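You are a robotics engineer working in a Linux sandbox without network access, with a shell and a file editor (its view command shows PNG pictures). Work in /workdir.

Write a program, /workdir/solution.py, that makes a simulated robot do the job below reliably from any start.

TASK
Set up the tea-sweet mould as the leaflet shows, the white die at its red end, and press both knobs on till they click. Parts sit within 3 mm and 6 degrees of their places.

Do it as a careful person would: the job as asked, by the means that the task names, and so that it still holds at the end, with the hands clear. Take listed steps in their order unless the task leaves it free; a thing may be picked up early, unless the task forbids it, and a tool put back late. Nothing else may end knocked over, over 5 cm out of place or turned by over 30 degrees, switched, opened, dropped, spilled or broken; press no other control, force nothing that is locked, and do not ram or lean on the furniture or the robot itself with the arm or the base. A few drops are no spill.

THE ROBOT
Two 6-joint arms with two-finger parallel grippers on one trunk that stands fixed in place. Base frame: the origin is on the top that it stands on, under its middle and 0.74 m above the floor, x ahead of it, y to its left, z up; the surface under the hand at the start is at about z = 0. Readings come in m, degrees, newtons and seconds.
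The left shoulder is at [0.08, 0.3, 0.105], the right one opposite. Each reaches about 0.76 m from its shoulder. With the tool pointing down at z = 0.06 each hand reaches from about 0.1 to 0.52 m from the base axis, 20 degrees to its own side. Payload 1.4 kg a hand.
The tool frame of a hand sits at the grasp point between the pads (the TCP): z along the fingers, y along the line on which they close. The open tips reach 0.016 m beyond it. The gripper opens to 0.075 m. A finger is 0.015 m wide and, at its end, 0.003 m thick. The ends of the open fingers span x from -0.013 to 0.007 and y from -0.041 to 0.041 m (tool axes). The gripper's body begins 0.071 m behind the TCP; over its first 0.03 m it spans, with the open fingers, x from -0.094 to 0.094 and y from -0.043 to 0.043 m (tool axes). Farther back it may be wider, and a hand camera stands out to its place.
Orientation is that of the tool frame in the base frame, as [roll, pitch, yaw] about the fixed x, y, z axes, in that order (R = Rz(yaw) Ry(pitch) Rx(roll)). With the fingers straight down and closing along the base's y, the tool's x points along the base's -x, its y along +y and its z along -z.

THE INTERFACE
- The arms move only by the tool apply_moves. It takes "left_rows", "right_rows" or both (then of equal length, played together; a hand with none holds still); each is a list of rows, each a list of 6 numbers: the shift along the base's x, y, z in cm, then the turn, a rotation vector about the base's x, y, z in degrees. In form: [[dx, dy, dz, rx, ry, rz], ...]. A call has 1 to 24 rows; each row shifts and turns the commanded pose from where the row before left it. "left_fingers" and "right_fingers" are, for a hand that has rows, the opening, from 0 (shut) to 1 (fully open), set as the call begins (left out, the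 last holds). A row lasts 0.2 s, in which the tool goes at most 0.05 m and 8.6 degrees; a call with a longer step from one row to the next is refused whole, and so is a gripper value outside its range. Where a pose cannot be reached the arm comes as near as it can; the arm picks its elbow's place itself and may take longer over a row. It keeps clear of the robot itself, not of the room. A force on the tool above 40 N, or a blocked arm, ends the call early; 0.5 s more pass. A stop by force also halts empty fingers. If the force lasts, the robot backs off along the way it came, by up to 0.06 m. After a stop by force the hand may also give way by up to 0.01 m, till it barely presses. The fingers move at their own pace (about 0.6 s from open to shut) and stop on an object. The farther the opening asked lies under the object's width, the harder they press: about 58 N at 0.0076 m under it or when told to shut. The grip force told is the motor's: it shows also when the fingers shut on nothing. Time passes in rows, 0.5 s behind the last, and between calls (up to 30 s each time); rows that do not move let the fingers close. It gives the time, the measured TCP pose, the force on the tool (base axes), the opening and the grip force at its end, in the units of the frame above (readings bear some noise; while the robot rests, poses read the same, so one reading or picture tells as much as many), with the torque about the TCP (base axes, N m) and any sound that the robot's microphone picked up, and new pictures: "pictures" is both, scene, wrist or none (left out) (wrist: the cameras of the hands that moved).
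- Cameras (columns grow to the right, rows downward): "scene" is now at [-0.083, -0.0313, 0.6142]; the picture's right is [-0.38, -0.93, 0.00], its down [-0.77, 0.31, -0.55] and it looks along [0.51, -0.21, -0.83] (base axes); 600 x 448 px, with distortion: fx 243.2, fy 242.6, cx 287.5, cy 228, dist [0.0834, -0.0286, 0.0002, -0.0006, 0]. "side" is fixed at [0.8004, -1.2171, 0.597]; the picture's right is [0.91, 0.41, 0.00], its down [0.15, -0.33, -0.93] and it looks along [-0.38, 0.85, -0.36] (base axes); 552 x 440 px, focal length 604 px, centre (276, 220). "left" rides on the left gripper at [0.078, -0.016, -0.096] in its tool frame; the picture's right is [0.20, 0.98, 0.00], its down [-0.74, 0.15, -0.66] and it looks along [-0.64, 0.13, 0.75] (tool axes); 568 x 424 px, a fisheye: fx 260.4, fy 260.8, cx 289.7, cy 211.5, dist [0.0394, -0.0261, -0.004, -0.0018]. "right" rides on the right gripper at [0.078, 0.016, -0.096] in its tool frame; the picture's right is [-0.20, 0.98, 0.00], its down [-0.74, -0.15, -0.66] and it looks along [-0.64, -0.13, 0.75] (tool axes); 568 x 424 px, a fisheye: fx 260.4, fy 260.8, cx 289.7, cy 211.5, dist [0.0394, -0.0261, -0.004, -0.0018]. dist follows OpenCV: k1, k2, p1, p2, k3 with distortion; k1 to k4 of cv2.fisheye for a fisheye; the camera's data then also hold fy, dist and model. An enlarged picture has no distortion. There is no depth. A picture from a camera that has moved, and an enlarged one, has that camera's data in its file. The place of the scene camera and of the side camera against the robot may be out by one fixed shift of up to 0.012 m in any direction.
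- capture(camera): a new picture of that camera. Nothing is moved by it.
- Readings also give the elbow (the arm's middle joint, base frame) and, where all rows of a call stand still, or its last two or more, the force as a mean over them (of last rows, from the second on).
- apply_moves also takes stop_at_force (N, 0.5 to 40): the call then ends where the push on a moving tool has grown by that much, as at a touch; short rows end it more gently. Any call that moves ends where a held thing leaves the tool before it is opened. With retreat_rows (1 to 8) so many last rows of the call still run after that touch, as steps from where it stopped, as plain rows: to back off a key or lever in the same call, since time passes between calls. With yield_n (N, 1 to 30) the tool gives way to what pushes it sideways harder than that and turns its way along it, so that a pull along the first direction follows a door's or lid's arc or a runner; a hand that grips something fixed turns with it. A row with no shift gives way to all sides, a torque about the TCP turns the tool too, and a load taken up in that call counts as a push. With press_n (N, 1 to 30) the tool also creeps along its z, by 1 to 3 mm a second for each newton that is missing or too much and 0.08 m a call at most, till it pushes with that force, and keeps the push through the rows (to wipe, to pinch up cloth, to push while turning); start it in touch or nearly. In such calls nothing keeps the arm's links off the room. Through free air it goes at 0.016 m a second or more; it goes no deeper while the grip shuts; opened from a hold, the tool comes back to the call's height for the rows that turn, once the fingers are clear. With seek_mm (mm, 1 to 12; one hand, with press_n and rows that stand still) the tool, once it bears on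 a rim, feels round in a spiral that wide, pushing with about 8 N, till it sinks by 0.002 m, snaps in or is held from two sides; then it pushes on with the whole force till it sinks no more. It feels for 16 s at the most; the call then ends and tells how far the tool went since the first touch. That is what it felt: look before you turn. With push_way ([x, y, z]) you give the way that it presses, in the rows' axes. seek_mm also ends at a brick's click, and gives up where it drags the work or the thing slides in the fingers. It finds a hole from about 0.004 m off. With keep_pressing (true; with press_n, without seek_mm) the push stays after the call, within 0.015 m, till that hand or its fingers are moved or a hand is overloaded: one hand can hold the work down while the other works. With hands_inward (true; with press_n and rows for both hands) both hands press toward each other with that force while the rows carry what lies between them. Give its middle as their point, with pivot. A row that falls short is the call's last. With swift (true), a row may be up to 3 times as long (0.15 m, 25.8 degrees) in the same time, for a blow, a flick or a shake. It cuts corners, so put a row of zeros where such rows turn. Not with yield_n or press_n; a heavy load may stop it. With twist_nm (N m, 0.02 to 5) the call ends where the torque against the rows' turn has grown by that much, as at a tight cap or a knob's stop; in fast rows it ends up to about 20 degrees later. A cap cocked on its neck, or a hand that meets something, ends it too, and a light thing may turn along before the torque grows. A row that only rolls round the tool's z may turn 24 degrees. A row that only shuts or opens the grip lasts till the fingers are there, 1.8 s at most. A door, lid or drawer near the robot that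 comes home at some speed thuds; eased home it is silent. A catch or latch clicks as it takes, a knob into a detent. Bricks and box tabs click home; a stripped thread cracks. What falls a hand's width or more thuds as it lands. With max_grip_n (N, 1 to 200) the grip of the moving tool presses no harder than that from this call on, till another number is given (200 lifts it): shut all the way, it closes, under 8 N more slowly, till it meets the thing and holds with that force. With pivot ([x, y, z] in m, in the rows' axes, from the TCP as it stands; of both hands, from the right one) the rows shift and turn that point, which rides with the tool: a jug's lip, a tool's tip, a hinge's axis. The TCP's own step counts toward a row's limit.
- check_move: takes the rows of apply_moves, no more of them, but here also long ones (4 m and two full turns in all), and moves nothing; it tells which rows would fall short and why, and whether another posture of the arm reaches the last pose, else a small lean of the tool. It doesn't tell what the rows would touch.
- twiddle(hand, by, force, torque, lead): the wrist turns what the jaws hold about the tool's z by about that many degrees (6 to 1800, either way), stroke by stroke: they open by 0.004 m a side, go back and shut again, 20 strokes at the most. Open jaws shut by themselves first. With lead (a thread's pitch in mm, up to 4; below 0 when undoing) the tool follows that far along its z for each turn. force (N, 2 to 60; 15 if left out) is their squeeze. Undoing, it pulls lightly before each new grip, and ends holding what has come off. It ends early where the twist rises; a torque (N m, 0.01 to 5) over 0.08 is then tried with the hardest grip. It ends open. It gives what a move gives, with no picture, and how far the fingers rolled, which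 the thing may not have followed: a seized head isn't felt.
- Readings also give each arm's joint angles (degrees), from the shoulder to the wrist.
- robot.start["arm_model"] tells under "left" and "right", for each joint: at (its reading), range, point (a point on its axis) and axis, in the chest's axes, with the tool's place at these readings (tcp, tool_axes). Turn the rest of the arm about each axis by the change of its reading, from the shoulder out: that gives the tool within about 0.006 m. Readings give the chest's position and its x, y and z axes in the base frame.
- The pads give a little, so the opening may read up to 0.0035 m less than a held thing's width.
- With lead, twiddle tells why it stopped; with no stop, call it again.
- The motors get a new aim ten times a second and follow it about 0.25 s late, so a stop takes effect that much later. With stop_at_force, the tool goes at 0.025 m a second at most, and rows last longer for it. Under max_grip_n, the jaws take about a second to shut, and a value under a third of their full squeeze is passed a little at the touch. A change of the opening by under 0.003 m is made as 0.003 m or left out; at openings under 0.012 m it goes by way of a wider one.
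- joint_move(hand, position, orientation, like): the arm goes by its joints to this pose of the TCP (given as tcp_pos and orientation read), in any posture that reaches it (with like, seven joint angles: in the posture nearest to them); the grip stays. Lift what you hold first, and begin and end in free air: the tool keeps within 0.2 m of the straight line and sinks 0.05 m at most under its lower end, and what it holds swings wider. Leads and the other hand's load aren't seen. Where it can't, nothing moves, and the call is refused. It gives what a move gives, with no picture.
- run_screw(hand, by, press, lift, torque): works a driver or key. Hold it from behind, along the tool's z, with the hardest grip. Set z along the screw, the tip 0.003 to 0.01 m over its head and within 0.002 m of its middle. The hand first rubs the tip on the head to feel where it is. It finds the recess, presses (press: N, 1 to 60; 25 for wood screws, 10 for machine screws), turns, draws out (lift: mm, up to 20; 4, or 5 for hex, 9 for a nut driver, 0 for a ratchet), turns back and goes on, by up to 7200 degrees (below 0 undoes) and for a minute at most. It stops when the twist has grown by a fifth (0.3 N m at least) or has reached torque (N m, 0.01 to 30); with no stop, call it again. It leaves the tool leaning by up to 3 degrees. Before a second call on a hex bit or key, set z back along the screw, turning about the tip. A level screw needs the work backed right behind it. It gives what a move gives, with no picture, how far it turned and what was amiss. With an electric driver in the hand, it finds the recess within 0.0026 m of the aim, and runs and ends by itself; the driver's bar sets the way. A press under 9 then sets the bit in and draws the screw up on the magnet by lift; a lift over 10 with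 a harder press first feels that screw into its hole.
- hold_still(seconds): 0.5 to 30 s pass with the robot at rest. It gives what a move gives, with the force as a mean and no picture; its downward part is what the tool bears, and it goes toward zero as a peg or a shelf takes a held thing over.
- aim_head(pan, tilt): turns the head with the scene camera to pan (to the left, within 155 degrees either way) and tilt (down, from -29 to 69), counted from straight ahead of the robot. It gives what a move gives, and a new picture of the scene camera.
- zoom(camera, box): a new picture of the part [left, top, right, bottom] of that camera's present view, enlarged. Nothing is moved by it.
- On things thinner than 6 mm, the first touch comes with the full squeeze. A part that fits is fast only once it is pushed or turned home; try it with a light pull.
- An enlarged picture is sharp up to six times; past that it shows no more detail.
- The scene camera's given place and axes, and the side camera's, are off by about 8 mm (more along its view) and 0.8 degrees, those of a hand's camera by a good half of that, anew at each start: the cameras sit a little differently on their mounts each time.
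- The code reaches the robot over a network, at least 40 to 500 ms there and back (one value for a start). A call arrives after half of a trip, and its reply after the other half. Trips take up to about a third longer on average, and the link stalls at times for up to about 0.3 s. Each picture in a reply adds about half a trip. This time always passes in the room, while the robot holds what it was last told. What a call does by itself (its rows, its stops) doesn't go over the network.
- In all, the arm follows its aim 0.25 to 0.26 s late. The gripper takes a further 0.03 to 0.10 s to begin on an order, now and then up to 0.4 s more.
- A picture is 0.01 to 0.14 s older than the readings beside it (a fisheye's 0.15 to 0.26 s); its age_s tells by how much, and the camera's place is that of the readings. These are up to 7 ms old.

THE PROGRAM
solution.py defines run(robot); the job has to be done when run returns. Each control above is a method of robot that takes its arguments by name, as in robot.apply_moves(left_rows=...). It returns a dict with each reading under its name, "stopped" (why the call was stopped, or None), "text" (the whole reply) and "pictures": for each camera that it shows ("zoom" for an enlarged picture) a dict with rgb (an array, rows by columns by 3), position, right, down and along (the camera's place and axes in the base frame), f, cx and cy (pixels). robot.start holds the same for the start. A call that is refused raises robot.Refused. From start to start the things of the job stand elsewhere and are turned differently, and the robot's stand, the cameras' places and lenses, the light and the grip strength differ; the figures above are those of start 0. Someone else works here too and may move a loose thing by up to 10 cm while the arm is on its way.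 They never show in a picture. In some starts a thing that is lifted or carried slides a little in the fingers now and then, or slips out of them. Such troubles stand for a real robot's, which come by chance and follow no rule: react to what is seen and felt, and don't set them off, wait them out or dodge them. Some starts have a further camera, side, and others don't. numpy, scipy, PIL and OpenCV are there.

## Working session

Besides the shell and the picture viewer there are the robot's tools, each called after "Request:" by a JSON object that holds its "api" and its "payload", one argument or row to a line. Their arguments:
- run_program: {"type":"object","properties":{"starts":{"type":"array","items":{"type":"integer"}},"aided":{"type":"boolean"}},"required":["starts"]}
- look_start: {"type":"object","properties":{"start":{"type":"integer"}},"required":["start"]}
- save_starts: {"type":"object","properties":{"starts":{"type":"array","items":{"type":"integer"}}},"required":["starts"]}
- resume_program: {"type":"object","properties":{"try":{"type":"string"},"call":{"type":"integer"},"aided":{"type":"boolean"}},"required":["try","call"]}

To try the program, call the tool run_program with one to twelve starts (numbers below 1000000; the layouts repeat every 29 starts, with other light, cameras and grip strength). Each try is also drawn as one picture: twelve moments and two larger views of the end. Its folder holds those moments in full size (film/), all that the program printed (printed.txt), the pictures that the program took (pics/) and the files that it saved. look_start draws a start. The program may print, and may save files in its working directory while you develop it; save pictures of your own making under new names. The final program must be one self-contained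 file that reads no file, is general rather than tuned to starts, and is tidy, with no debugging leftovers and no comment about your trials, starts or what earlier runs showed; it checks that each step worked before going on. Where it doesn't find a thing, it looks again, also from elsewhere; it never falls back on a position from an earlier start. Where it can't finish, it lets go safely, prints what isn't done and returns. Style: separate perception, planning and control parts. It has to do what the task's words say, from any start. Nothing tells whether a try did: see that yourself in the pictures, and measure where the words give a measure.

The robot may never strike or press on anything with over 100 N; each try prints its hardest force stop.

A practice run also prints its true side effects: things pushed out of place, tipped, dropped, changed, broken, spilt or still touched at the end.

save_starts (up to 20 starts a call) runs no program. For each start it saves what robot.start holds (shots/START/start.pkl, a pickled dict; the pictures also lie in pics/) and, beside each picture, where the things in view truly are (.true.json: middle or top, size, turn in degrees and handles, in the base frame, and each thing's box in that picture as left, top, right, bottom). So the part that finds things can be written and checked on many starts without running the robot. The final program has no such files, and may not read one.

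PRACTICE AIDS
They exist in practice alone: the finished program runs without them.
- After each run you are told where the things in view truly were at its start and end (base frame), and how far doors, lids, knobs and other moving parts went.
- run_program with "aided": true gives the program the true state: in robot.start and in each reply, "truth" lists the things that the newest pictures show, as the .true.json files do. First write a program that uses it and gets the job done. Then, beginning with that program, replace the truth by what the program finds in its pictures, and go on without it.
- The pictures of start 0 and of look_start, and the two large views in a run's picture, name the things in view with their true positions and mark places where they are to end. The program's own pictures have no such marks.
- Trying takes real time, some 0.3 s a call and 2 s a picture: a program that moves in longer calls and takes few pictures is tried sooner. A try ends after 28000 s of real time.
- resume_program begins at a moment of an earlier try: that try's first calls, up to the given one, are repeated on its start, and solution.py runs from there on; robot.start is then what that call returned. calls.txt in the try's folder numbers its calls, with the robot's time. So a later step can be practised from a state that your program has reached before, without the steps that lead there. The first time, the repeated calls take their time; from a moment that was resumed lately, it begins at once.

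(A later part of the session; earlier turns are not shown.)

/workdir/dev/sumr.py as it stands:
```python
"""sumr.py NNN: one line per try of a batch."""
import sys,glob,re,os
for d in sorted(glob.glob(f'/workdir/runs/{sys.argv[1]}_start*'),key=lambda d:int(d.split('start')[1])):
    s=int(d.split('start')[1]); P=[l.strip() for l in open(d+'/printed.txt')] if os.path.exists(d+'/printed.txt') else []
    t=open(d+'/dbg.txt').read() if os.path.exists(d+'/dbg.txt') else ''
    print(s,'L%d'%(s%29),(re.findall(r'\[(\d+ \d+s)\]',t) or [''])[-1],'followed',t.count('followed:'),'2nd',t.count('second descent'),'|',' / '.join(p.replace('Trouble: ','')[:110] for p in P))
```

Request:
{"api": "run_program", "payload": {
  "starts": [1018,1019,1024,1033,1036,1041,1022,1023,1034,1037,1020,1027],
  "aided": true
}}

```text
start 1018: the program ran to its end; ended at 838 s after 381 calls; force stops 0; side effects: none; picture: runs/035_start1018/film.png
truly, at the start (base frame, m): sweet mould base middle [0.358, -0.185, 0.038], turned -44.0 degrees; rest stick middle [0.628, -0.193, 0.011], turned -136.0 degrees; rest stick middle [0.618, -0.349, 0.018], turned 42.0 degrees; white flower die middle [0.221, 0.048, 0.027], turned -45.0 degrees; yellow flower die middle [0.132, 0.049, 0.027], turned -45.0 degrees; green flower die middle [0.372, 0.056, 0.02], turned -142.0 degrees; pink flower die middle [0.177, 0.004, 0.027], turned -45.0 degrees; blue flower die middle [0.339, 0.141, 0.02], turned 132.0 degrees; black flower die middle [0.175, 0.093, 0.027], turned -45.0 degrees; six-hole board middle [0.444, -0.12, 0.01], turned -50.0 degrees; wooden knob middle [0.358, -0.487, 0.013], turned -152.0 degrees; wooden knob middle [0.591, -0.416, 0.02], turned -48.0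 degrees; fittings tray middle [0.611, -0.356, 0.006], turned -48.0 degrees; tea-sweet mould leaflet middle [0.597, 0.05, 0.133], turned -43.0 degrees; die tray middle [0.198, 0.071, 0.006], turned -45.0 degrees
truly, at the end (base frame, m): sweet mould base middle [0.358, -0.185, 0.038], turned -44.0 degrees; rest stick middle [0.262, -0.091, 0.033], turned -44.0 degrees; rest stick middle [0.456, -0.279, 0.033], turned 136.0 degrees; white flower die middle [0.283, -0.112, 0.036], turned -119.0 degrees; yellow flower die middle [0.313, -0.141, 0.036], turned -119.0 degrees; green flower die middle [0.343, -0.17, 0.036], turned 159.0 degrees; pink flower die middle [0.373, -0.2, 0.036], turned -118.0 degrees; blue flower die middle [0.404, -0.229, 0.036], turned 89.0 degrees; black flower die middle [0.435, -0.258, 0.036], turned -150.0 degrees; six-hole board middle [0.359, -0.186, 0.054], turned -44.0 degrees; wooden knob middle [0.243, -0.074, 0.078], turned -74.0 degrees; wooden knob middle [0.474, -0.296, 0.078], turned -30.0 degrees
TRUTH stick 1.1, stick 0.9, six-hole 1.4, knob 0.5, knob 1.0, white 0.5, yellow 0.4, green 0.4, pink 0.4, blue 0.7, black 1.5
The mould is set up.

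start 1019: the program ran to its end; ended at 954 s after 404 calls; force stops 0; side effects: none; picture: runs/035_start1019/film.png
truly, at the start (base frame, m): sweet mould base middle [0.369, -0.166, 0.038], turned -45.0 degrees; rest stick middle [0.814, -0.297, 0.011], turned -153.0 degrees; rest stick middle [0.629, -0.346, 0.018], turned 45.0 degrees; white flower die middle [0.203, 0.034, 0.027], turned -44.0 degrees; yellow flower die middle [0.114, 0.033, 0.027], turned -44.0 degrees; green flower die middle [0.312, 0.098, 0.02], turned -143.0 degrees; pink flower die middle [0.16, -0.011, 0.027], turned -44.0 degrees; blue flower die middle [0.237, 0.102, 0.027], turned -11.0 degrees; black flower die middle [0.157, 0.078, 0.027], turned -44.0 degrees; six-hole board middle [0.479, -0.086, 0.01], turned -41.0 degrees; wooden knob middle [0.43, -0.376, 0.013], turned -143.0 degrees; wooden knob middle [0.539, -0.363, 0.02], turned -19.0 degrees; fittings tray middle [0.622, -0.354, 0.006], turned -45.0 degrees; tea-sweet mould leaflet middle [0.596, 0.06, 0.133], turned -47.0 degrees; die tray middle [0.18, 0.056, 0.006], turned -44.0 degrees
truly, at the end (base frame, m): sweet mould base middle [0.369, -0.166, 0.038], turned -45.0 degrees; rest stick middle [0.463, -0.263, 0.033], turned -45.0 degrees; rest stick middle [0.274, -0.071, 0.033], turned 134.0 degrees; white flower die middle [0.296, -0.091, 0.036], turned -14.0 degrees; yellow flower die middle [0.325, -0.121, 0.036], turned -119.0 degrees; green flower die middle [0.355, -0.151, 0.036], turned 172.0 degrees; pink flower die middle [0.385, -0.181, 0.036], turned -120.0 degrees; blue flower die middle [0.414, -0.21, 0.036], turned -72.0 degrees; black flower die middle [0.443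, -0.24, 0.036], turned -135.0 degrees; six-hole board middle [0.37, -0.166, 0.054], turned -45.0 degrees; wooden knob middle [0.257, -0.052, 0.078], turned -83.0 degrees; wooden knob middle [0.482, -0.279, 0.078], turned -4.0 degrees
TRUTH stick 2.1, stick 0.6, six-hole 1.0, knob 1.5, knob 0.5, white 1.5, yellow 0.7, green 0.9, pink 1.2, blue 0.7, black 0.3
The mould is set up.

start 1024: the program ran to its end; ended at 909 s after 407 calls; force stops 0; side effects: none; picture: runs/035_start1024/film.png
truly, at the start (base frame, m): sweet mould base middle [0.381, -0.18, 0.038], turned -49.0 degrees; rest stick middle [0.671, -0.309, 0.018], turned 42.0 degrees; rest stick middle [0.63, -0.346, 0.018], turned 42.0 degrees; white flower die middle [0.22, 0.043, 0.027], turned -46.0 degrees; yellow flower die middle [0.131, 0.046, 0.027], turned -46.0 degrees; green flower die middle [0.264, 0.086, 0.027], turned -46.0 degrees; pink flower die middle [0.175, 0.0, 0.027], turned -46.0 degrees; blue flower die middle [0.433, 0.199, 0.02], turned -180.0 degrees; black flower die middle [0.175, 0.089, 0.027], turned -46.0 degrees; six-hole board middle [0.467, -0.101, 0.01], turned -48.0 degrees; wooden knob middle [0.394, -0.435, 0.013], turned 117.0 degrees; wooden knob middle [0.604, -0.413, 0.02], turned -48.0 degrees; fittings tray middle [0.623, -0.353, 0.006], turned -48.0 degrees; die tray middle [0.197, 0.066, 0.006], turned -46.0 degrees; tea-sweet mould leaflet middle [0.618, 0.011, 0.133], turned -46.0 degrees
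truly, at the end (base frame, m): sweet mould base middle [0.381, -0.18, 0.038], turned -49.0 degrees; rest stick middle [0.47, -0.283, 0.033], turned 131.0 degrees; rest stick middle [0.292, -0.079, 0.033], turned 131.0 degrees; white flower die middle [0.313, -0.101, 0.036], turned -126.0 degrees; yellow flower die middle [0.34, -0.132, 0.036], turned -126.0 degrees; green flower die middle [0.368, -0.164, 0.036], turned -110.0 degrees; pink flower die middle [0.395, -0.196, 0.036], turned -126.0 degrees; blue flower die middle [0.423, -0.228, 0.036], turned 41.0 degrees; black flower die middle [0.451, -0.26, 0.036], turned -156.0 degrees; six-hole board middle [0.382, -0.18, 0.054], turned -49.0 degrees; wooden knob middle [0.277, -0.059, 0.078], turned 172.0 degrees; wooden knob middle [0.486, -0.301, 0.078], turned -36.0 degrees
TRUTH stick 1.2, stick 1.0, six-hole 1.0, knob 1.1, knob 0.6, white 0.9, yellow 0.6, green 0.8, pink 0.3, blue 0.8, black 1.3
The mould is set up.

start 1033: the program ran to its end; ended at 878 s after 391 calls; force stops 0; side effects: none; picture: runs/035_start1033/film.png
truly, at the start (base frame, m): sweet mould base middle [0.365, -0.161, 0.038], turned -44.0 degrees; rest stick middle [0.761, -0.271, 0.011], turned 63.0 degrees; rest stick middle [0.62, -0.36, 0.018], turned 45.0 degrees; white flower die middle [0.221, 0.048, 0.027], turned -45.0 degrees; yellow flower die middle [0.132, 0.049, 0.027], turned -45.0 degrees; green flower die middle [0.304, 0.228, 0.02], turned -143.0 degrees; pink flower die middle [0.177, 0.004, 0.027], turned -45.0 degrees; blue flower die middle [0.221, 0.16, 0.027], turned 94.0 degrees; black flower die middle [0.175, 0.093, 0.027], turned -45.0 degrees; six-hole board middle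 [0.453, -0.118, 0.01], turned -46.0 degrees; wooden knob middle [0.33, -0.454, 0.013], turned -49.0 degrees; wooden knob middle [0.596, -0.428, 0.02], turned -45.0 degrees; fittings tray middle [0.613, -0.367, 0.006], turned -45.0 degrees; die tray middle [0.198, 0.071, 0.006], turned -45.0 degrees; tea-sweet mould leaflet middle [0.586, 0.034, 0.133], turned -47.0 degrees
truly, at the end (base frame, m): sweet mould base middle [0.365, -0.161, 0.038], turned -44.0 degrees; rest stick middle [0.462, -0.256, 0.033], turned 136.0 degrees; rest stick middle [0.267, -0.069, 0.033], turned 136.0 degrees; white flower die middle [0.29, -0.088, 0.036], turned -119.0 degrees; yellow flower die middle [0.319, -0.117, 0.036], turned -119.0 degrees; green flower die middle [0.349, -0.146, 0.036], turned 172.0 degrees; pink flower die middle [0.38, -0.176, 0.036], turned -119.0 degrees; blue flower die middle [0.41, -0.205, 0.036], turned 5.0 degrees; black flower die middle [0.441, -0.234, 0.036], turned -165.0 degrees; six-hole board middle [0.365, -0.161, 0.054], turned -44.0 degrees; wooden knob middle [0.25, -0.05, 0.078], turned 28.0 degrees; wooden knob middle [0.479, -0.273, 0.078], turned -29.0 degrees
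TRUTH stick 1.2, stick 2.0, six-hole 0.0, knob 0.5, knob 1.5, white 0.5, yellow 0.7, green 1.0, pink 0.4, blue 0.4, black 0.5
The mould is set up.

start 1036: the program ran to its end; ended at 905 s after 401 calls; force stops 0; side effects: none; picture: runs/035_start1036/film.png
truly, at the start (base frame, m): sweet mould base middle [0.387, -0.165, 0.038], turned -45.0 degrees; rest stick middle [0.668, -0.308, 0.018], turned 45.0 degrees; rest stick middle [0.629, -0.346, 0.018], turned 45.0 degrees; white flower die middle [0.208, 0.037, 0.027], turned -37.0 degrees; yellow flower die middle [0.119, 0.026, 0.027], turned -37.0 degrees; green flower die middle [0.344, 0.209, 0.02], turned 139.0 degrees; pink flower die middle [0.171, -0.012, 0.027], turned -37.0 degrees; blue flower die middle [0.221, 0.21, 0.02], turned -159.0 degrees; black flower die middle [0.157, 0.076, 0.027], turned -37.0 degrees; six-hole board middle [0.465, -0.1, 0.01], turned -48.0 degrees; wooden knob middle [0.367, -0.403, 0.013], turned -23.0 degrees; wooden knob middle [0.606, -0.415, 0.02], turned -45.0 degrees; fittings tray middle [0.622, -0.354, 0.006], turned -45.0 degrees; tea-sweet mould leaflet middle [0.593, 0.051, 0.133], turned -46.0 degrees; die tray middle [0.182, 0.057, 0.006], turned -37.0 degrees
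truly, at the end (base frame, m): sweet mould base middle [0.387, -0.165, 0.038], turned -45.0 degrees; rest stick middle [0.483, -0.261, 0.033], turned 135.0 degrees; rest stick middle [0.291, -0.071, 0.033], turned 136.0 degrees; white flower die middle [0.313, -0.091, 0.036], turned -127.0 degrees; yellow flower die middle [0.343, -0.121, 0.036], turned -97.0 degrees; green flower die middle [0.372, -0.15, 0.036], turned 108.0 degrees; pink flower die middle [0.403, -0.18, 0.036], turned -97.0 degrees; blue flower die middle [0.432, -0.209, 0.036], turned 95.0 degrees; black flower die middle [0.463, -0.239, 0.036], turned -127.0 degrees; six-hole board middle [0.388, -0.165, 0.054], turned -45.0 degrees; wooden knob middle [0.274, -0.053, 0.078], turned 37.0 degrees; wooden knob middle [0.501, -0.278, 0.078], turned -30.0 degrees
TRUTH stick 0.8, stick 1.6, six-hole 1.0, knob 1.2, knob 1.0, white 0.3, yellow 0.8, green 0.2, pink 1.2, blue 0.7, black 1.8
The mould is set up.

start 1041: the program ran to its end; ended at 822 s after 379 calls; force stops 0; side effects: none; picture: runs/035_start1041/film.png
truly, at the start (base frame, m): sweet mould base middle [0.371, -0.171, 0.038], turned -49.0 degrees; rest stick middle [0.625, -0.19, 0.011], turned -137.0 degrees; rest stick middle [0.629, -0.346, 0.018], turned 45.0 degrees; white flower die middle [0.203, 0.042, 0.027], turned -52.0 degrees; yellow flower die middle [0.114, 0.054, 0.027], turned -52.0 degrees; green flower die middle [0.34, 0.191, 0.02], turned 134.0 degrees; pink flower die middle [0.154, 0.004, 0.027], turned -52.0 degrees; blue flower die middle [0.212, 0.131, 0.027], turned -52.0 degrees; black flower die middle [0.163, 0.092, 0.027], turned -52.0 degrees; six-hole board middle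 [0.444, -0.096, 0.01], turned -43.0 degrees; wooden knob middle [0.296, -0.424, 0.013], turned -2.0 degrees; wooden knob middle [0.606, -0.415, 0.02], turned -45.0 degrees; fittings tray middle [0.622, -0.354, 0.006], turned -45.0 degrees; tea-sweet mould leaflet middle [0.583, 0.039, 0.133], turned -43.0 degrees; die tray middle [0.183, 0.067, 0.006], turned -52.0 degrees
truly, at the end (base frame, m): sweet mould base middle [0.371, -0.171, 0.038], turned -49.0 degrees; rest stick middle [0.282, -0.069, 0.033], turned -49.0 degrees; rest stick middle [0.459, -0.273, 0.033], turned 131.0 degrees; white flower die middle [0.303, -0.092, 0.036], turned -131.0 degrees; yellow flower die middle [0.329, -0.123, 0.036], turned -131.0 degrees; green flower die middle [0.357, -0.155, 0.036], turned 100.0 degrees; pink flower die middle [0.385, -0.186, 0.036], turned -131.0 degrees; blue flower die middle [0.412, -0.218, 0.036], turned -131.0 degrees; black flower die middle [0.44, -0.249, 0.036], turned -176.0 degrees; six-hole board middle [0.372, -0.171, 0.054], turned -49.0 degrees; wooden knob middle [0.266, -0.05, 0.078], turned 84.0 degrees; wooden knob middle [0.477, -0.291, 0.078], turned -33.0 degrees
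TRUTH stick 0.4, stick 0.6, six-hole 1.0, knob 0.6, knob 1.4, white 0.9, yellow 0.8, green 0.3, pink 0.9, blue 0.6, black 1.2
The mould is set up.

start 1022: the program ran to its end; ended at 1221 s after 521 calls; force stops 0; side effects: none; picture: runs/035_start1022/film.png
truly, at the start (base frame, m): sweet mould base middle [0.278, -0.127, 0.038], turned -83.0 degrees; rest stick middle [0.526, -0.439, 0.011], turned 146.0 degrees; rest stick middle [0.338, -0.448, 0.018], turned -5.0 degrees; white flower die middle [0.34, 0.128, 0.027], turned -90.0 degrees; yellow flower die middle [0.278, 0.192, 0.027], turned -90.0 degrees; green flower die middle [0.448, -0.007, 0.02], turned -82.0 degrees; pink flower die middle [0.278, 0.128, 0.027], turned -90.0 degrees; blue flower die middle [0.518, 0.106, 0.02], turned -122.0 degrees; black flower die middle [0.34, 0.192, 0.027], turned -90.0 degrees; six-hole board middle [0.39, -0.14, 0.01], turned -90.0 degrees; wooden knob middle [0.276, -0.411, 0.02], turned -95.0 degrees; wooden knob middle [0.271, -0.475, 0.02], turned -95.0 degrees; fittings tray middle [0.328, -0.448, 0.006], turned -95.0 degrees; die tray middle [0.34, 0.16, 0.006], turned -90.0 degrees
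truly, at the end (base frame, m): sweet mould base middle [0.278, -0.127, 0.038], turned -83.0 degrees; rest stick middle [0.295, -0.262, 0.033], turned -83.0 degrees; rest stick middle [0.263, 0.007, 0.033], turned 97.0 degrees; white flower die middle [0.266, -0.023, 0.036], turned -113.0 degrees; yellow flower die middle [0.27, -0.065, 0.036], turned -143.0 degrees; green flower die middle [0.276, -0.106, 0.036], turned -140.0 degrees; pink flower die middle [0.281, -0.148, 0.036], turned -98.0 degrees; blue flower die middle [0.286, -0.19, 0.036], turned -145.0 degrees; black flower die middle [0.291, -0.231, 0.036], turned 128.0 degrees; six-hole board middle [0.279, -0.128, 0.054], turned -83.0 degrees; wooden knob middle [0.259, 0.032, 0.078], turned -27.0 degrees; wooden knob middle [0.298, -0.286, 0.078], turned -43.0 degrees; fittings tray middle [0.328, -0.448, 0.006], turned -95.0 degrees
truly, parts that move: brown mailer right front ear turns from 90 (shut) to 0 (open) degrees: -0 at the start, -0 to -0 on the way, -0 at the end; brown mailer front wall turns from 90 (shut) to 0 (open) degrees: 0 at the start, 0 to 0 on the way, 0 at the end; brown mailer left front ear turns from 90 (shut) to 0 (open) degrees: -0 at the start, -0 to -0 on the way, -0 at the end
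Trouble: the right arm was stopped: stopped in row 6 (right hand): the held thing left the tool; the commanded pose is now the measured one
Trouble: the right arm was stopped: stopped in row 5 (right hand): the held thing left the tool; the commanded pose is now the measured one
TRUTH stick 1.1, stick 1.5, six-hole 1.4, knob 0.7, knob 0.7, white 0.8, yellow 0.6, green 0.6, pink 0.5, blue 0.6, black 0.3
The mould is set up.

start 1023: the program ran to its end; ended at 863 s after 370 calls; force stops 0; side effects: none; picture: runs/035_start1023/film.png
truly, at the start (base frame, m): sweet mould base middle [0.283, -0.201, 0.038], turned -86.0 degrees; rest stick middle [0.5, -0.548, 0.011], turned -170.0 degrees; rest stick middle [0.35, -0.49, 0.018], turned 0.0 degrees; white flower die middle [0.324, 0.074, 0.027], turned -89.0 degrees; yellow flower die middle [0.261, 0.137, 0.027], turned -89.0 degrees; green flower die middle [0.591, 0.068, 0.02], turned -34.0 degrees; pink flower die middle [0.262, 0.073, 0.027], turned -89.0 degrees; blue flower die middle [0.385, 0.14, 0.027], turned -89.0 degrees; black flower die middle [0.323, 0.138, 0.027], turned -89.0 degrees; six-hole board middle [0.404, -0.171, 0.01], turned -87.0 degrees; wooden knob middle [0.132, -0.396, 0.013], turned -55.0 degrees; wooden knob middle [0.285, -0.522, 0.02], turned -90.0 degrees; fittings tray middle [0.34, -0.49, 0.006], turned -90.0 degrees; die tray middle [0.324, 0.106, 0.006], turned -89.0 degrees
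truly, at the end (base frame, m): sweet mould base middle [0.284, -0.201, 0.038], turned -86.0 degrees; rest stick middle [0.292, -0.336, 0.033], turned -86.0 degrees; rest stick middle [0.274, -0.066, 0.033], turned 94.0 degrees; white flower die middle [0.277, -0.096, 0.036], turned -114.0 degrees; yellow flower die middle [0.279, -0.137, 0.036], turned -84.0 degrees; green flower die middle [0.282, -0.18, 0.036], turned -59.0 degrees; pink flower die middle [0.285, -0.221, 0.036], turned 171.0 degrees; blue flower die middle [0.288, -0.263, 0.036], turned -84.0 degrees; black flower die middle [0.291, -0.305, 0.036], turned 141.0 degrees; six-hole board middle [0.283, -0.201, 0.054], turned -86.0 degrees; wooden knob middle [0.295, -0.36, 0.078], turned -81.0 degrees; wooden knob middle [0.272, -0.041, 0.078], turned 5.0 degrees; fittings tray middle [0.34, -0.49, 0.006], turned -90.0 degrees
TRUTH stick 1.5, stick 0.7, six-hole 1.0, knob 0.8, knob 1.1, white 0.4, yellow 1.3, green 0.5, pink 1.1, blue 0.9, black 0.8
The mould is set up.

start 1034: the program ran to its end; ended at 826 s after 390 calls; force stops 0; side effects: none; picture: runs/035_start1034/film.png
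truly, at the start (base frame, m): sweet mould base middle [0.294, -0.179, 0.038], turned -88.0 degrees; rest stick middle [0.519, -0.507, 0.011], turned 6.0 degrees; rest stick middle [0.342, -0.49, 0.018], turned -3.0 degrees; white flower die middle [0.331, 0.083, 0.027], turned -89.0 degrees; yellow flower die middle [0.268, 0.146, 0.027], turned -89.0 degrees; green flower die middle [0.53, 0.073, 0.02], turned 7.0 degrees; pink flower die middle [0.269, 0.082, 0.027], turned -89.0 degrees; blue flower die middle [0.41, 0.121, 0.027], turned 52.0 degrees; black flower die middle [0.33, 0.147, 0.027], turned -89.0 degrees; six-hole board middle [0.423, -0.172, 0.01], turned -85.0 degrees; wooden knob middle [0.143, -0.39, 0.013], turned 119.0 degrees; wooden knob middle [0.275, -0.519, 0.02], turned -93.0 degrees; fittings tray middle [0.332, -0.49, 0.006], turned -93.0 degrees; die tray middle [0.33, 0.115, 0.006], turned -89.0 degrees
truly, at the end (base frame, m): sweet mould base middle [0.294, -0.179, 0.038], turned -88.0 degrees; rest stick middle [0.299, -0.314, 0.033], turned 91.0 degrees; rest stick middle [0.291, -0.044, 0.033], turned 92.0 degrees; white flower die middle [0.291, -0.073, 0.036], turned -117.0 degrees; yellow flower die middle [0.292, -0.115, 0.036], turned -118.0 degrees; green flower die middle [0.294, -0.158, 0.036], turned -6.0 degrees; pink flower die middle [0.295, -0.2, 0.036], turned -132.0 degrees; blue flower die middle [0.296, -0.242, 0.036], turned 53.0 degrees; black flower die middle [0.297, -0.283, 0.036], turned 167.0 degrees; six-hole board middle [0.294, -0.179, 0.054], turned -88.0 degrees; wooden knob middle [0.299, -0.339, 0.078], turned 91.0 degrees; wooden knob middle [0.289, -0.019, 0.078], turned -2.0 degrees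; fittings tray middle [0.332, -0.49, 0.006], turned -93.0 degrees
TRUTH stick 0.3, stick 1.7, six-hole 0.0, knob 0.8, knob 0.8, white 1.3, yellow 1.1, green 0.7, pink 0.3, blue 0.2, black 1.1
The mould is set up.

start 1037: the program ran to its end; ended at 803 s after 371 calls; force stops 0; side effects: none; picture: runs/035_start1037/film.png
truly, at the start (base frame, m): sweet mould base middle [0.298, -0.122, 0.038], turned -89.0 degrees; rest stick middle [0.385, -0.436, 0.018], turned 1.0 degrees; rest stick middle [0.33, -0.437, 0.018], turned 1.0 degrees; white flower die middle [0.34, 0.128, 0.027], turned -90.0 degrees; yellow flower die middle [0.278, 0.192, 0.027], turned -90.0 degrees; green flower die middle [0.402, 0.128, 0.027], turned -90.0 degrees; pink flower die middle [0.08, 0.042, 0.02], turned 81.0 degrees; blue flower die middle [0.402, 0.192, 0.027], turned -90.0 degrees; black flower die middle [0.34, 0.192, 0.027], turned -90.0 degrees; six-hole board middle [0.413, -0.119, 0.01], turned -91.0 degrees; wooden knob middle [0.245, -0.386, 0.02], turned 150.0 degrees; wooden knob middle [0.265, -0.47, 0.02], turned -89.0 degrees; fittings tray middle [0.32, -0.437, 0.006], turned -89.0 degrees; die tray middle [0.34, 0.16, 0.006], turned -90.0 degrees
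truly, at the end (base frame, m): sweet mould base middle [0.298, -0.122, 0.038], turned -89.0 degrees; rest stick middle [0.301, -0.258, 0.033], turned 91.0 degrees; rest stick middle [0.296, 0.012, 0.033], turned 91.0 degrees; white flower die middle [0.297, -0.017, 0.036], turned -133.0 degrees; yellow flower die middle [0.297, -0.06, 0.036], turned -152.0 degrees; green flower die middle [0.298, -0.101, 0.036], turned -105.0 degrees; pink flower die middle [0.299, -0.143, 0.036], turned 97.0 degrees; blue flower die middle [0.3, -0.186, 0.036], turned -135.0 degrees; black flower die middle [0.3, -0.228, 0.036], turned -59.0 degrees; six-hole board middle [0.298, -0.123, 0.054], turned -89.0 degrees; wooden knob middle [0.295, 0.038, 0.078], turned -91.0 degrees; wooden knob middle [0.301, -0.282, 0.078], turned -44.0 degrees; fittings tray middle [0.325, -0.435, 0.006], turned -90.0 degrees
TRUTH stick 1.2, stick 1.0, six-hole 1.0, knob 0.5, knob 0.5, white 0.8, yellow 1.0, green 0.4, pink 0.6, blue 1.4, black 1.0
The mould is set up.

start 1020: the program ran to its end; ended at 1012 s after 406 calls; force stops 0; side effects: none; picture: runs/035_start1020/film.png
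truly, at the start (base frame, m): sweet mould base middle [0.277, -0.092, 0.038], turned -90.0 degrees; rest stick middle [0.486, -0.339, 0.011], turned 87.0 degrees; rest stick middle [0.313, -0.379, 0.018], turned 0.0 degrees; white flower die middle [0.359, 0.178, 0.027], turned -87.0 degrees; yellow flower die middle [0.294, 0.239, 0.027], turned -87.0 degrees; green flower die middle [0.421, 0.181, 0.027], turned -87.0 degrees; pink flower die middle [0.163, 0.092, 0.02], turned 110.0 degrees; blue flower die middle [0.418, 0.245, 0.027], turned -87.0 degrees; black flower die middle [0.356, 0.242, 0.027], turned -87.0 degrees; six-hole board middle [0.387, -0.07, 0.01], turned -87.0 degrees; wooden knob middle [0.234, -0.318, 0.02], turned 37.0 degrees; wooden knob middle [0.249, -0.411, 0.02], turned -90.0 degrees; die tray middle [0.358, 0.21, 0.006], turned -87.0 degrees; fittings tray middle [0.303, -0.379, 0.006], turned -90.0 degrees; tea-sweet mould leaflet middle [0.592, -0.08, 0.133], turned -86.0 degrees
truly, at the end (base frame, m): sweet mould base middle [0.277, -0.092, 0.038], turned -90.0 degrees; rest stick middle [0.278, -0.228, 0.033], turned 90.0 degrees; rest stick middle [0.276, 0.043, 0.033], turned 90.0 degrees; white flower die middle [0.277, 0.012, 0.036], turned -162.0 degrees; yellow flower die middle [0.276, -0.029, 0.036], turned -147.0 degrees; green flower die middle [0.276, -0.071, 0.036], turned -102.0 degrees; pink flower die middle [0.277, -0.113, 0.036], turned 111.0 degrees; blue flower die middle [0.277, -0.156, 0.036], turned -147.0 degrees; black flower die middle [0.277, -0.198, 0.036], turned -147.0 degrees; six-hole board middle [0.276, -0.093, 0.054], turned -90.0 degrees; wooden knob middle [0.276, 0.068, 0.078],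 turned 37.0 degrees; wooden knob middle [0.277, -0.252, 0.078], turned -45.0 degrees; fittings tray middle [0.303, -0.379, 0.006], turned -90.0 degrees; die tray middle [0.358, 0.21, 0.006], turned -87.0 degrees
truly, parts that move: brown mailer right inner wall turns from 90 (shut) to 0 (open) degrees: 0 at the start, 0 to 0 on the way, 0 at the end; brown mailer right outer wall turns from 90 (shut) to 0 (open) degrees: -0 at the start, -0 to -0 on the way, -0 at the end; brown mailer front wall turns from 90 (shut) to 0 (open) degrees: 0 at the start, 0 to 0 on the way, 0 at the end; brown mailer back wall turns from 90 (shut) to 0 (open) degrees: -0 at the start, -0 to -0 on the way, -0 at the end; brown mailer right front ear turns from 90 (shut) to 0 (open) degrees: -0 at the start, -0 to -0 on the way, -0 at the end
TRUTH stick 1.4, stick 1.0, six-hole 1.4, knob 1.1, knob 0.5, white 1.0, yellow 1.0, green 1.0, pink 0.0, blue 1.0, black 1.0
The mould is set up.

start 1027: the program ran to its end; ended at 793 s after 356 calls; force stops 0; side effects: none; picture: runs/035_start1027/film.png
truly, at the start (base frame, m): sweet mould base middle [0.285, -0.133, 0.038], turned -88.0 degrees; rest stick middle [0.402, -0.43, 0.018], turned 3.0 degrees; rest stick middle [0.347, -0.433, 0.018], turned 3.0 degrees; white flower die middle [0.34, 0.128, 0.027], turned -90.0 degrees; yellow flower die middle [0.278, 0.192, 0.027], turned -90.0 degrees; green flower die middle [0.438, 0.071, 0.02], turned -55.0 degrees; pink flower die middle [0.278, 0.128, 0.027], turned -90.0 degrees; blue flower die middle [0.519, 0.162, 0.02], turned 56.0 degrees; black flower die middle [0.34, 0.192, 0.027], turned -90.0 degrees; six-hole board middle [0.38, -0.144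, 0.01], turned -92.0 degrees; wooden knob middle [0.253, -0.378, 0.02], turned 91.0 degrees; wooden knob middle [0.284, -0.468, 0.02], turned -87.0 degrees; die tray middle [0.34, 0.16, 0.006], turned -90.0 degrees; fittings tray middle [0.337, -0.433, 0.006], turned -87.0 degrees; tea-sweet mould leaflet middle [0.599, -0.116, 0.133], turned -92.0 degrees
truly, at the end (base frame, m): sweet mould base middle [0.285, -0.133, 0.038], turned -88.0 degrees; rest stick middle [0.291, -0.268, 0.033], turned 93.0 degrees; rest stick middle [0.28, 0.002, 0.033], turned 92.0 degrees; white flower die middle [0.281, -0.029, 0.036], turned -118.0 degrees; yellow flower die middle [0.282, -0.07, 0.036], turned -118.0 degrees; green flower die middle [0.284, -0.112, 0.036], turned -83.0 degrees; pink flower die middle [0.286, -0.154, 0.036], turned -87.0 degrees; blue flower die middle [0.287, -0.196, 0.036], turned 29.0 degrees; black flower die middle [0.29, -0.239, 0.036], turned -72.0 degrees; six-hole board middle [0.285, -0.134, 0.054], turned -88.0 degrees; wooden knob middle [0.278, 0.027, 0.078], turned -147.0 degrees; wooden knob middle [0.292, -0.293, 0.078], turned -40.0 degrees; fittings tray middle [0.337, -0.433, 0.006], turned -87.0 degrees
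TRUTH stick 1.3, stick 0.3, six-hole 1.0, knob 1.5, knob 1.5, white 1.0, yellow 0.8, green 0.3, pink 0.3, blue 0.2, black 1.7
The mould is set up.
```

```bash
cd /workdir; python dev/sumr.py 035; grep -n "MISHAP" -B8 -A14 runs/035_start1022/dbg.txt | cut -c1-230 | head -90; grep -h "slide:" runs/035_*/dbg.txt
```

```text
1018 L3 378 832s followed 0 2nd 2 | TRUTH stick 1.1, stick 0.9, six-hole 1.4, knob 0.5, knob 1.0, white 0.5, yellow 0.4, green 0.4, pink 0.4, blue / The mould is set up.
1019 L4 401 947s followed 0 2nd 4 | TRUTH stick 2.1, stick 0.6, six-hole 1.0, knob 1.5, knob 0.5, white 1.5, yellow 0.7, green 0.9, pink 1.2, blue / The mould is set up.
1020 L5 403 1006s followed 5 2nd 0 | TRUTH stick 1.4, stick 1.0, six-hole 1.4, knob 1.1, knob 0.5, white 1.0, yellow 1.0, green 1.0, pink 0.0, blue / The mould is set up.
1022 L7 518 1216s followed 0 2nd 2 | the right arm was stopped: stopped in row 6 (right hand): the held thing left the tool; the commanded pose is  / the right arm was stopped: stopped in row 5 (right hand): the held thing left the tool; the commanded pose is  / TRUTH stick 1.1, stick 1.5, six-hole 1.4, knob 0.7, knob 0.7, white 0.8, yellow 0.6, green 0.6, pink 0.5, blue / The mould is set up.
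1023 L8 367 857s followed 0 2nd 0 | TRUTH stick 1.5, stick 0.7, six-hole 1.0, knob 0.8, knob 1.1, white 0.4, yellow 1.3, green 0.5, pink 1.1, blue / The mould is set up.
1024 L9 404 903s followed 0 2nd 1 | TRUTH stick 1.2, stick 1.0, six-hole 1.0, knob 1.1, knob 0.6, white 0.9, yellow 0.6, green 0.8, pink 0.3, blue / The mould is set up.
1027 L12 353 787s followed 0 2nd 0 | TRUTH stick 1.3, stick 0.3, six-hole 1.0, knob 1.5, knob 1.5, white 1.0, yellow 0.8, green 0.3, pink 0.3, blue / The mould is set up.
1033 L18 388 871s followed 0 2nd 4 | TRUTH stick 1.2, stick 2.0, six-hole 0.0, knob 0.5, knob 1.5, white 0.5, yellow 0.7, green 1.0, pink 0.4, blue / The mould is set up.
1034 L19 387 822s followed 0 2nd 2 | TRUTH stick 0.3, stick 1.7, six-hole 0.0, knob 0.8, knob 0.8, white 1.3, yellow 1.1, green 0.7, pink 0.3, blue / The mould is set up.
1036 L21 398 899s followed 0 2nd 2 | TRUTH stick 0.8, stick 1.6, six-hole 1.0, knob 1.2, knob 1.0, white 0.3, yellow 0.8, green 0.2, pink 1.2, blue / The mould is set up.
1037 L22 368 797s followed 0 2nd 1 | TRUTH stick 1.2, stick 1.0, six-hole 1.0, knob 0.5, knob 0.5, white 0.8, yellow 1.0, green 0.4, pink 0.6, blue / The mould is set up.
1041 L26 376 816s followed 0 2nd 1 | TRUTH stick 0.4, stick 0.6, six-hole 1.0, knob 0.6, knob 1.4, white 0.9, yellow 0.8, green 0.3, pink 0.9, blue / The mould is set up.
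122-[180 399s] look green die: 0.9 [446.15  -7.34  18.71] [ 0.98  0.31 -0.15] 1.0
123-[180 399s] plan green die: right 1.4 [ 38.68  41.59  67.53  52.66 100.66  34.56] tilt 20.0 0.0 [-3.42  0.   15.58] False None
124-[182 407s] settle: [-0.78 -0.09 -3.21] [ 0.04  0.26  0.23 -0.11 -0.04  0.07] [-0.05 -0.11 -0.11  0.27 -0.01 -0.08]
125-[183 411s] settle: [-0.99 -0.98 -2.88] [-0.03  0.21  0.23  0.05 -0.06 -0.07] [-0.07 -0.21 -0.2   0.32  0.   -0.11]
126-[185 411s] end green die: 5.48 True 1
127-[185 411s] look green die: 0.89 [447.63  -8.84  19.2 ] [ 1.48 -1.5   0.49] 1.0
128-[188 421s] grip: 26.5 53.2 [0.04 0.17 2.82]
129-[189 423s] reply: stopped in row 6 (right hand): the held thing left the tool; the commanded pose is now the measured one ['stopped in row 6 (right hand): the held thing left the tool; the commanded pose is now the measured on
130:[189 423s] MISHAP: Mishap('the right arm was stopped: stopped in row 6 (right hand): the held thing left the tool; the commanded pose is now the measured one')
131-[194 432s] mould again: 753 813 [-0.57 -1.22  0.12 -0.21  0.04  0.14]
132-[194 432s] leaflet: [0.83]
133-[194 432s] mast: 56 60 0.75 [-4.39  1.59  0.14]
134-[200 432s] finds green die: [(0.53, 508.0, 37.0, 14.0, 0), (0.38, 484.0, 44.0, 19.0, 1)]
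135-[200 432s] survey:
136-[202 438s] finds green die: []
137-[202 438s] around:
138-[204 443s] finds green die: []
139-[204 443s] around:
140-[206 446s] finds green die: [(0.51, 506.0, 39.0, 14.0, 0)]
141-[206 446s] around:
142-[208 449s] finds green die: [(0.59, 509.0, 39.0, 14.0, 0)]
143-[208 449s] around:
144-[212 462s] finds green die: []
--
236-[359 842s] look black die: 0.85 [340.29 192.88  25.53] [ 0.11 -0.84 -0.08] 1.0
237-[359 842s] plan black die: right 2.85 [60.62 50.65 52.21 44.23 88.36 -1.62] tilt 30.0 0.0 [-5.    0.   15.51] False None
238-[362 852s] settle: [ 0.16 -2.24 -5.78] [-0.15  0.07  0.98 -0.41 -0.09 -0.  ] [ 0.05 -0.01 -0.14  0.05  0.01  0.  ]
239-[363 857s] settle: [0.33 0.4  3.09] [-0.03 -0.2  -0.23  0.08 -0.07 -0.05] [ 0.11 -0.04 -0.53  0.21  0.04  0.01]
240-[365 857s] end black die: 13.8 True 1
241-[365 857s] look black die: 0.85 [341.2  192.45  25.88] [ 0.91 -0.43  0.35] 1.0
242-[368 868s] grip: 26.6 53.2 [-0.68 -0.51 -0.29]
243-[369 870s] reply: stopped in row 5 (right hand): the held thing left the tool; the commanded pose is now the measured one ['stopped in row 5 (right hand): the held thing left the tool; the commanded pose is now the measured on
244:[369 870s] MISHAP: Mishap('the right arm was stopped: stopped in row 5 (right hand): the held thing left the tool; the commanded pose is now the measured one')
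245-[374 881s] mould again: 882 986 [-0.16 -2.78 -0.02 -0.17 -0.01  0.04]
246-[374 881s] leaflet: [0.86]
247-[374 881s] mast: 56 60 0.75 [-4.45  1.6   0.14]
248-[380 881s] finds black die: [(0.73, 344.0, 150.0, 21.0, 0), (0.53, 214.0, -747.0, 19.0, 1), (0.43, 73.0, -217.0, 14.0, 0)]
249-[380 881s] survey:
250-[380 881s] plan black die: right 4.99 [ 47.5   58.09  43.24  68.2   44.22 -80.82] tilt -46.0 0.0 [ 7.19  0.   13.54] 1 [ 0.17 -0.55  0.02]
251-[385 898s] end black die: 3.85 False 0
252-[385 898s] look black die: 0.84 [342.85 154.43  20.88] [-1.52  4.08 -0.08] 0.0
253-[385 898s] plan black die: right 5.23 [ 47.95  58.23  43.01  67.48  44.34 -79.68] tilt -46.0 0.0 [ 7.19  0.   13.54] 1 [ 0.17 -0.55  0.02]
254-[388 909s] settle: [-0.21 -0.7  -4.8 ] [-0.02  0.29  0.49 -0.23  0.02 -0.21] [ 0.04  0.01 -0.15  0.06  0.02  0.01]
255-[389 913s] settle: [-0.32 -0.67 -2.11] [ 0.03  0.36 -0.29  0.31  0.17  0.14] [ 0.05 -0.1  -0.35  0.15  0.01  0.09]
256-[391 913s] end black die: 3.64 False 0
257-[391 913s] look black die: 0.85 [343.04 155.42  20.96] [0.19 1.   0.09] -0.0
258-[394 923s] grip: 26.4 53.3 [-0.46 -0.02  1.77]
[315 686s] slide: 0.63
[319 692s] slide: -0.5
[342 801s] slide: -1.48
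[346 808s] slide: -1.37
[347 868s] slide: 0.38
[353 884s] slide: 0.69
[461 1082s] slide: -0.35
[465 1089s] slide: 1.74
[304 701s] slide: -0.72
[308 708s] slide: 0.28
[335 747s] slide: -0.34
[339 753s] slide: -2.08
[352 783s] slide: -1.39
[297 657s] slide: 0.57
[301 663s] slide: 0.95
[329 732s] slide: -1.4
[333 738s] slide: -0.26
[311 651s] slide: 0.47
[315 657s] slide: 0.71
[316 703s] slide: -2.44
[330 738s] slide: -0.44
[334 745s] slide: -2.03
[346 772s] slide: -0.88
[311 669s] slide: -0.42
[315 676s] slide: 0.42
[318 690s] slide: -0.22
[322 696s] slide: -0.55
```

```bash
cd /workdir; sed -n 144,200p runs/035_start1022/dbg.txt | cut -c1-200; ls runs/035_start1022/dbg | tr '\n' ' '
```

```text
[212 462s] finds green die: []
[212 462s] around:
[214 465s] finds green die: [(0.34, 505.0, 52.0, 19.0, 1)]
[214 465s] around:
[216 468s] finds green die: []
[216 468s] around:
[218 472s] finds green die: []
[218 472s] around:
[221 483s] finds green die: [(0.61, 508.0, 38.0, 14.0, 0)]
[221 483s] around:
[221 483s] plan green die: left 3.21 [31.15 38.98 77.54 33.06 96.83 22.46] tilt -75.0 90.0 [ 9.66 -2.59  0.  ] 0 [0.41 0.29 0.01]
[227 500s] end green die: None True 0
[227 500s] look green die: 0.74 [509.96  39.14  14.1 ] [1.85 1.4  0.14] 0.0
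[227 500s] plan green die: left 4.24 [ 31.96  40.77  74.17  37.08 102.42  33.42] tilt -75.0 90.0 [ 9.66 -2.59  0.  ] 0 [0.41 0.29 0.01]
[230 514s] settle: [ 0.14  2.2  -0.22] [-0.27 -0.24  0.44 -0.27 -0.36 -0.77] [-0.   -0.02 -0.03 -0.   -0.01 -0.  ]
[231 518s] settle: [ 0.14  1.9  -0.53] [-0.27 -0.14  0.33 -0.18 -0.4  -0.57] [ 0.11  0.08 -0.2   0.11  0.13  0.31]
[235 528s] grip: 38.2 52.8 [0.09 0.37 1.48]
[237 538s] settle: [-0.72  1.57 -0.59] [-0.32  0.    0.14 -0.09 -0.25 -0.59] [ 0.15  0.1  -0.23  0.13  0.21  0.38]
[238 542s] set down: [410.94 290.86  13.51] [-1.8, 0.0, 1.6]
[241 548s] plan green die: left 0.64 [-14.08   4.73 129.99  17.63  50.61 -45.72] tilt -46.0 0.0 [ 7.19  0.   13.54] 1 [0.2  0.12 0.02]
[245 557s] end green die: 2.56 True 0
[245 557s] look green die: 0.9 [412.3  292.9   13.74] [1.35 2.04 0.23] 0.01
[245 557s] plan green die: left 0.06 [-14.34   4.94 129.72  17.6   50.68 -45.56] tilt -46.0 0.0 [ 7.19  0.   13.54] 1 [0.2  0.12 0.02]
[247 565s] settle: [-0.62  2.47 -0.76] [-0.37  0.33 -0.38  0.73  0.03 -0.71] [ 0.2   0.07 -0.2   0.11  0.21  0.43]
[248 569s] settle: [-0.8   2.27 -1.18] [-0.4   0.31 -0.22  0.53 -0.08 -0.64] [ 0.34 -0.07 -0.05 -0.18  0.2   0.71]
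[250 569s] end green die: 2.47 True 0
[250 569s] look green die: 0.89 [413.49 291.94  13.69] [ 1.19 -0.96 -0.05] 0.0
[253 579s] grip: 26.3 53.3 [0.83 0.09 1.1 ]
[256 593s] settle: [-2.66  1.64 -3.75] [ 0.64 -0.04  0.92 -0.85 -0.31  0.49] [ 0.35 -0.13  0.03 -0.28  0.16  0.68]
[257 597s] set down: [201.22 115.83  18.91] [-0.2, -1.7, 1.1]
[260 603s] plan green die: right 1.63 [71.61 38.72 71.32 57.3  87.36 -5.76] tilt 10.0 0.0 [-1.74  0.   15.12] False None
[267 626s] end green die: 4.26 True 1
[267 626s] look green die: 0.9 [200.24 120.18  18.98] [-0.98  4.35  0.07] 1.0
[267 626s] plan green die: right 1.06 [71.9  39.69 69.67 57.97 87.41 -5.47] tilt 10.0 0.0 [-1.74  0.   15.12] False None
[269 634s] settle: [-1.02 -1.59 -3.05] [0.07 0.27 0.25 0.13 0.04 0.17] [-0.   -0.01 -0.01  0.01  0.   -0.  ]
[270 638s] settle: [1.21 0.91 0.5 ] [-0.06  0.18 -0.41  0.08  0.12 -0.04] [-0.03 -0.12 -0.11 -0.04 -0.02 -0.07]
[272 638s] end green die: 4.85 True 1
[272 638s] look green die: 0.9 [201.45 119.26  19.13] [ 1.21 -0.92  0.15] 1.0
[275 648s] grip: 26.6 53.6 [-0.61 -0.1   0.67]
[278 652s] inspect green die: (172, 183) [ 0.11  0.08 -0.46  0.06  0.04  0.  ] (264, 324) [-1.15 -0.94  0.89 -0.19  0.06 -0.18]
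[279 658s] settle: [-0.68 -0.43 -1.6 ] [ 0.04 -0.02  0.39 -0.31  0.02  0.13] [-0.   -0.13  0.04 -0.05 -0.04 -0.04]
[281 658s] inspect green die: (168, 183) [-0.    0.01 -0.03  0.01  0.02  0.02] (232, 292) [-0.11  0.03 -0.18  0.22 -0.06  0.05]
[281 658s] aim: 0.92 [-0.66  0.46 13.98  0.26  0.09 -0.17]
[282 663s] lowered: 2.0 [ 0.98 -0.15  1.7   0.11 -0.2   0.29] [2.1, 2.0, 0.0]
[283 666s] lowered: -3.0 [ 0.32 -0.44 -0.63 -0.19 -0.31  0.03] [0.5, 1.0, 2.5]
[288 672s] check green die: (140, 152) (269, 307) [-0.07 -0.5   0.56  0.34  0.11 -0.01] [0.78]
[288 672s] checkpoint: 6
[288 672s] plan pink die: right 1.88 [63.33 38.49 70.93 47.9  89.15  0.85] tilt 20.0 0.0 [-3.42  0.   15.58] False None
[292 680s] end pink die: 7.59 True 1
[292 680s] look pink die: 0.9 [277.42 129.87  26.03] [-1.78 -0.2   0.09] 1.0
[292 680s] plan pink die: right 1.29 [63.52 38.24 71.33 47.76 89.21  1.02] tilt 20.0 0.0 [-3.42  0.   15.58] False None
[294 688s] settle: [-0.25 -0.93 -1.92] [ 0.01  0.16  0.11  0.08  0.07 -0.06] [-0.01 -0.09 -0.08  0.05 -0.04 -0.06]
[295 692s] settle: [ 0.31 -1.11  0.12] [-0.09 -0.39  0.64 -0.4   0.02  0.03] [-0.02 -0.15 -0.13  0.02 -0.07 -0.04]
[297 692s] end pink die: 7.93 True 1
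[297 692s] look pink die: 0.89 [278.14 129.37  26.29] [ 0.72 -0.5   0.26] 1.0
[300 704s] second descent: 0.0 -0.62
[301 706s] grip: 26.5 53.4 [ 0.81 -0.35 -0.82]
004_fixtures.jpg 006_calibration.jpg 008_calibration.jpg 011_calibration.jpg 013_calibration.jpg 015_calibration.jpg 017_calibration.jpg 021_register.jpg 023_mould_again.jpg 029_survey.jpg 032_calibration.jpg 034_calibration.jpg 037_calibration.jpg 039_calibration.jpg 041_calibration.jpg 043_calibration.jpg 049_look_stick.jpg 053_look_stick.jpg 060_inspect_stick.jpg 064_inspect_stick.jpg 072_check_stick.jpg 077_look_stick.jpg 082_look_stick.jpg 085_look_stick.jpg 088_look_stick.jpg 091_look_stick.jpg 095_look_stick.jpg 103_inspect_stick.jpg 107_inspect_stick.jpg 115_check_stick.jpg 121_look_white_die.jpg 125_look_white_die.jpg 131_inspect_white_die.jpg 134_inspect_white_die.jpg 138_inspect_white_die.jpg 145_check_white_die.jpg 149_look_yellow_die.jpg 153_look_yellow_die.jpg 159_inspect_yellow_die.jpg 163_inspect_yellow_die.jpg 166_inspect_yellow_die.jpg 173_check_yellow_die.jpg 180_look_green_die.jpg 185_look_green_die.jpg 194_mould_again.jpg 200_survey.jpg 202_around.jpg 204_around.jpg 206_around.jpg 208_around.jpg 212_around.jpg 214_around.jpg 216_around.jpg 218_around.jpg 221_around.jpg 227_look_green_die.jpg 245_look_green_die.jpg 250_look_green_die.jpg 267_look_green_die.jpg 272_look_green_die.jpg 278_inspect_green_die.jpg 281_inspect_green_die.jpg 288_check_green_die.jpg 292_look_pink_die.jpg 297_look_pink_die.jpg 304_inspect_pink_die.jpg 307_inspect_pink_die.jpg 314_check_pink_die.jpg 321_look_blue_die.jpg 327_look_blue_die.jpg 334_inspect_blue_die.jpg 338_inspect_blue_die.jpg 342_inspect_blue_die.jpg 345_inspect_blue_die.jpg 352_check_blue_die.jpg 359_look_black_die.jpg 365_look_black_die.jpg 374_mould_again.jpg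 380_survey.jpg 385_look_black_die.jpg 391_look_black_die.jpg 407_look_black_die.jpg 411_look_black_die.jpg 418_inspect_black_die.jpg 421_inspect_black_die.jpg 428_check_black_die.jpg 432_look_board.jpg 436_look_board.jpg 444_inspect_board.jpg 449_inspect_board.jpg 457_check_board.jpg 461_check_stick.jpg 465_check_stick.jpg 470_look_knob.jpg 475_look_knob.jpg 482_inspect_knob.jpg 485_inspect_knob.jpg 497_look_knob.jpg 502_look_knob.jpg 508_inspect_knob.jpg 511_inspect_knob.jpg 
```

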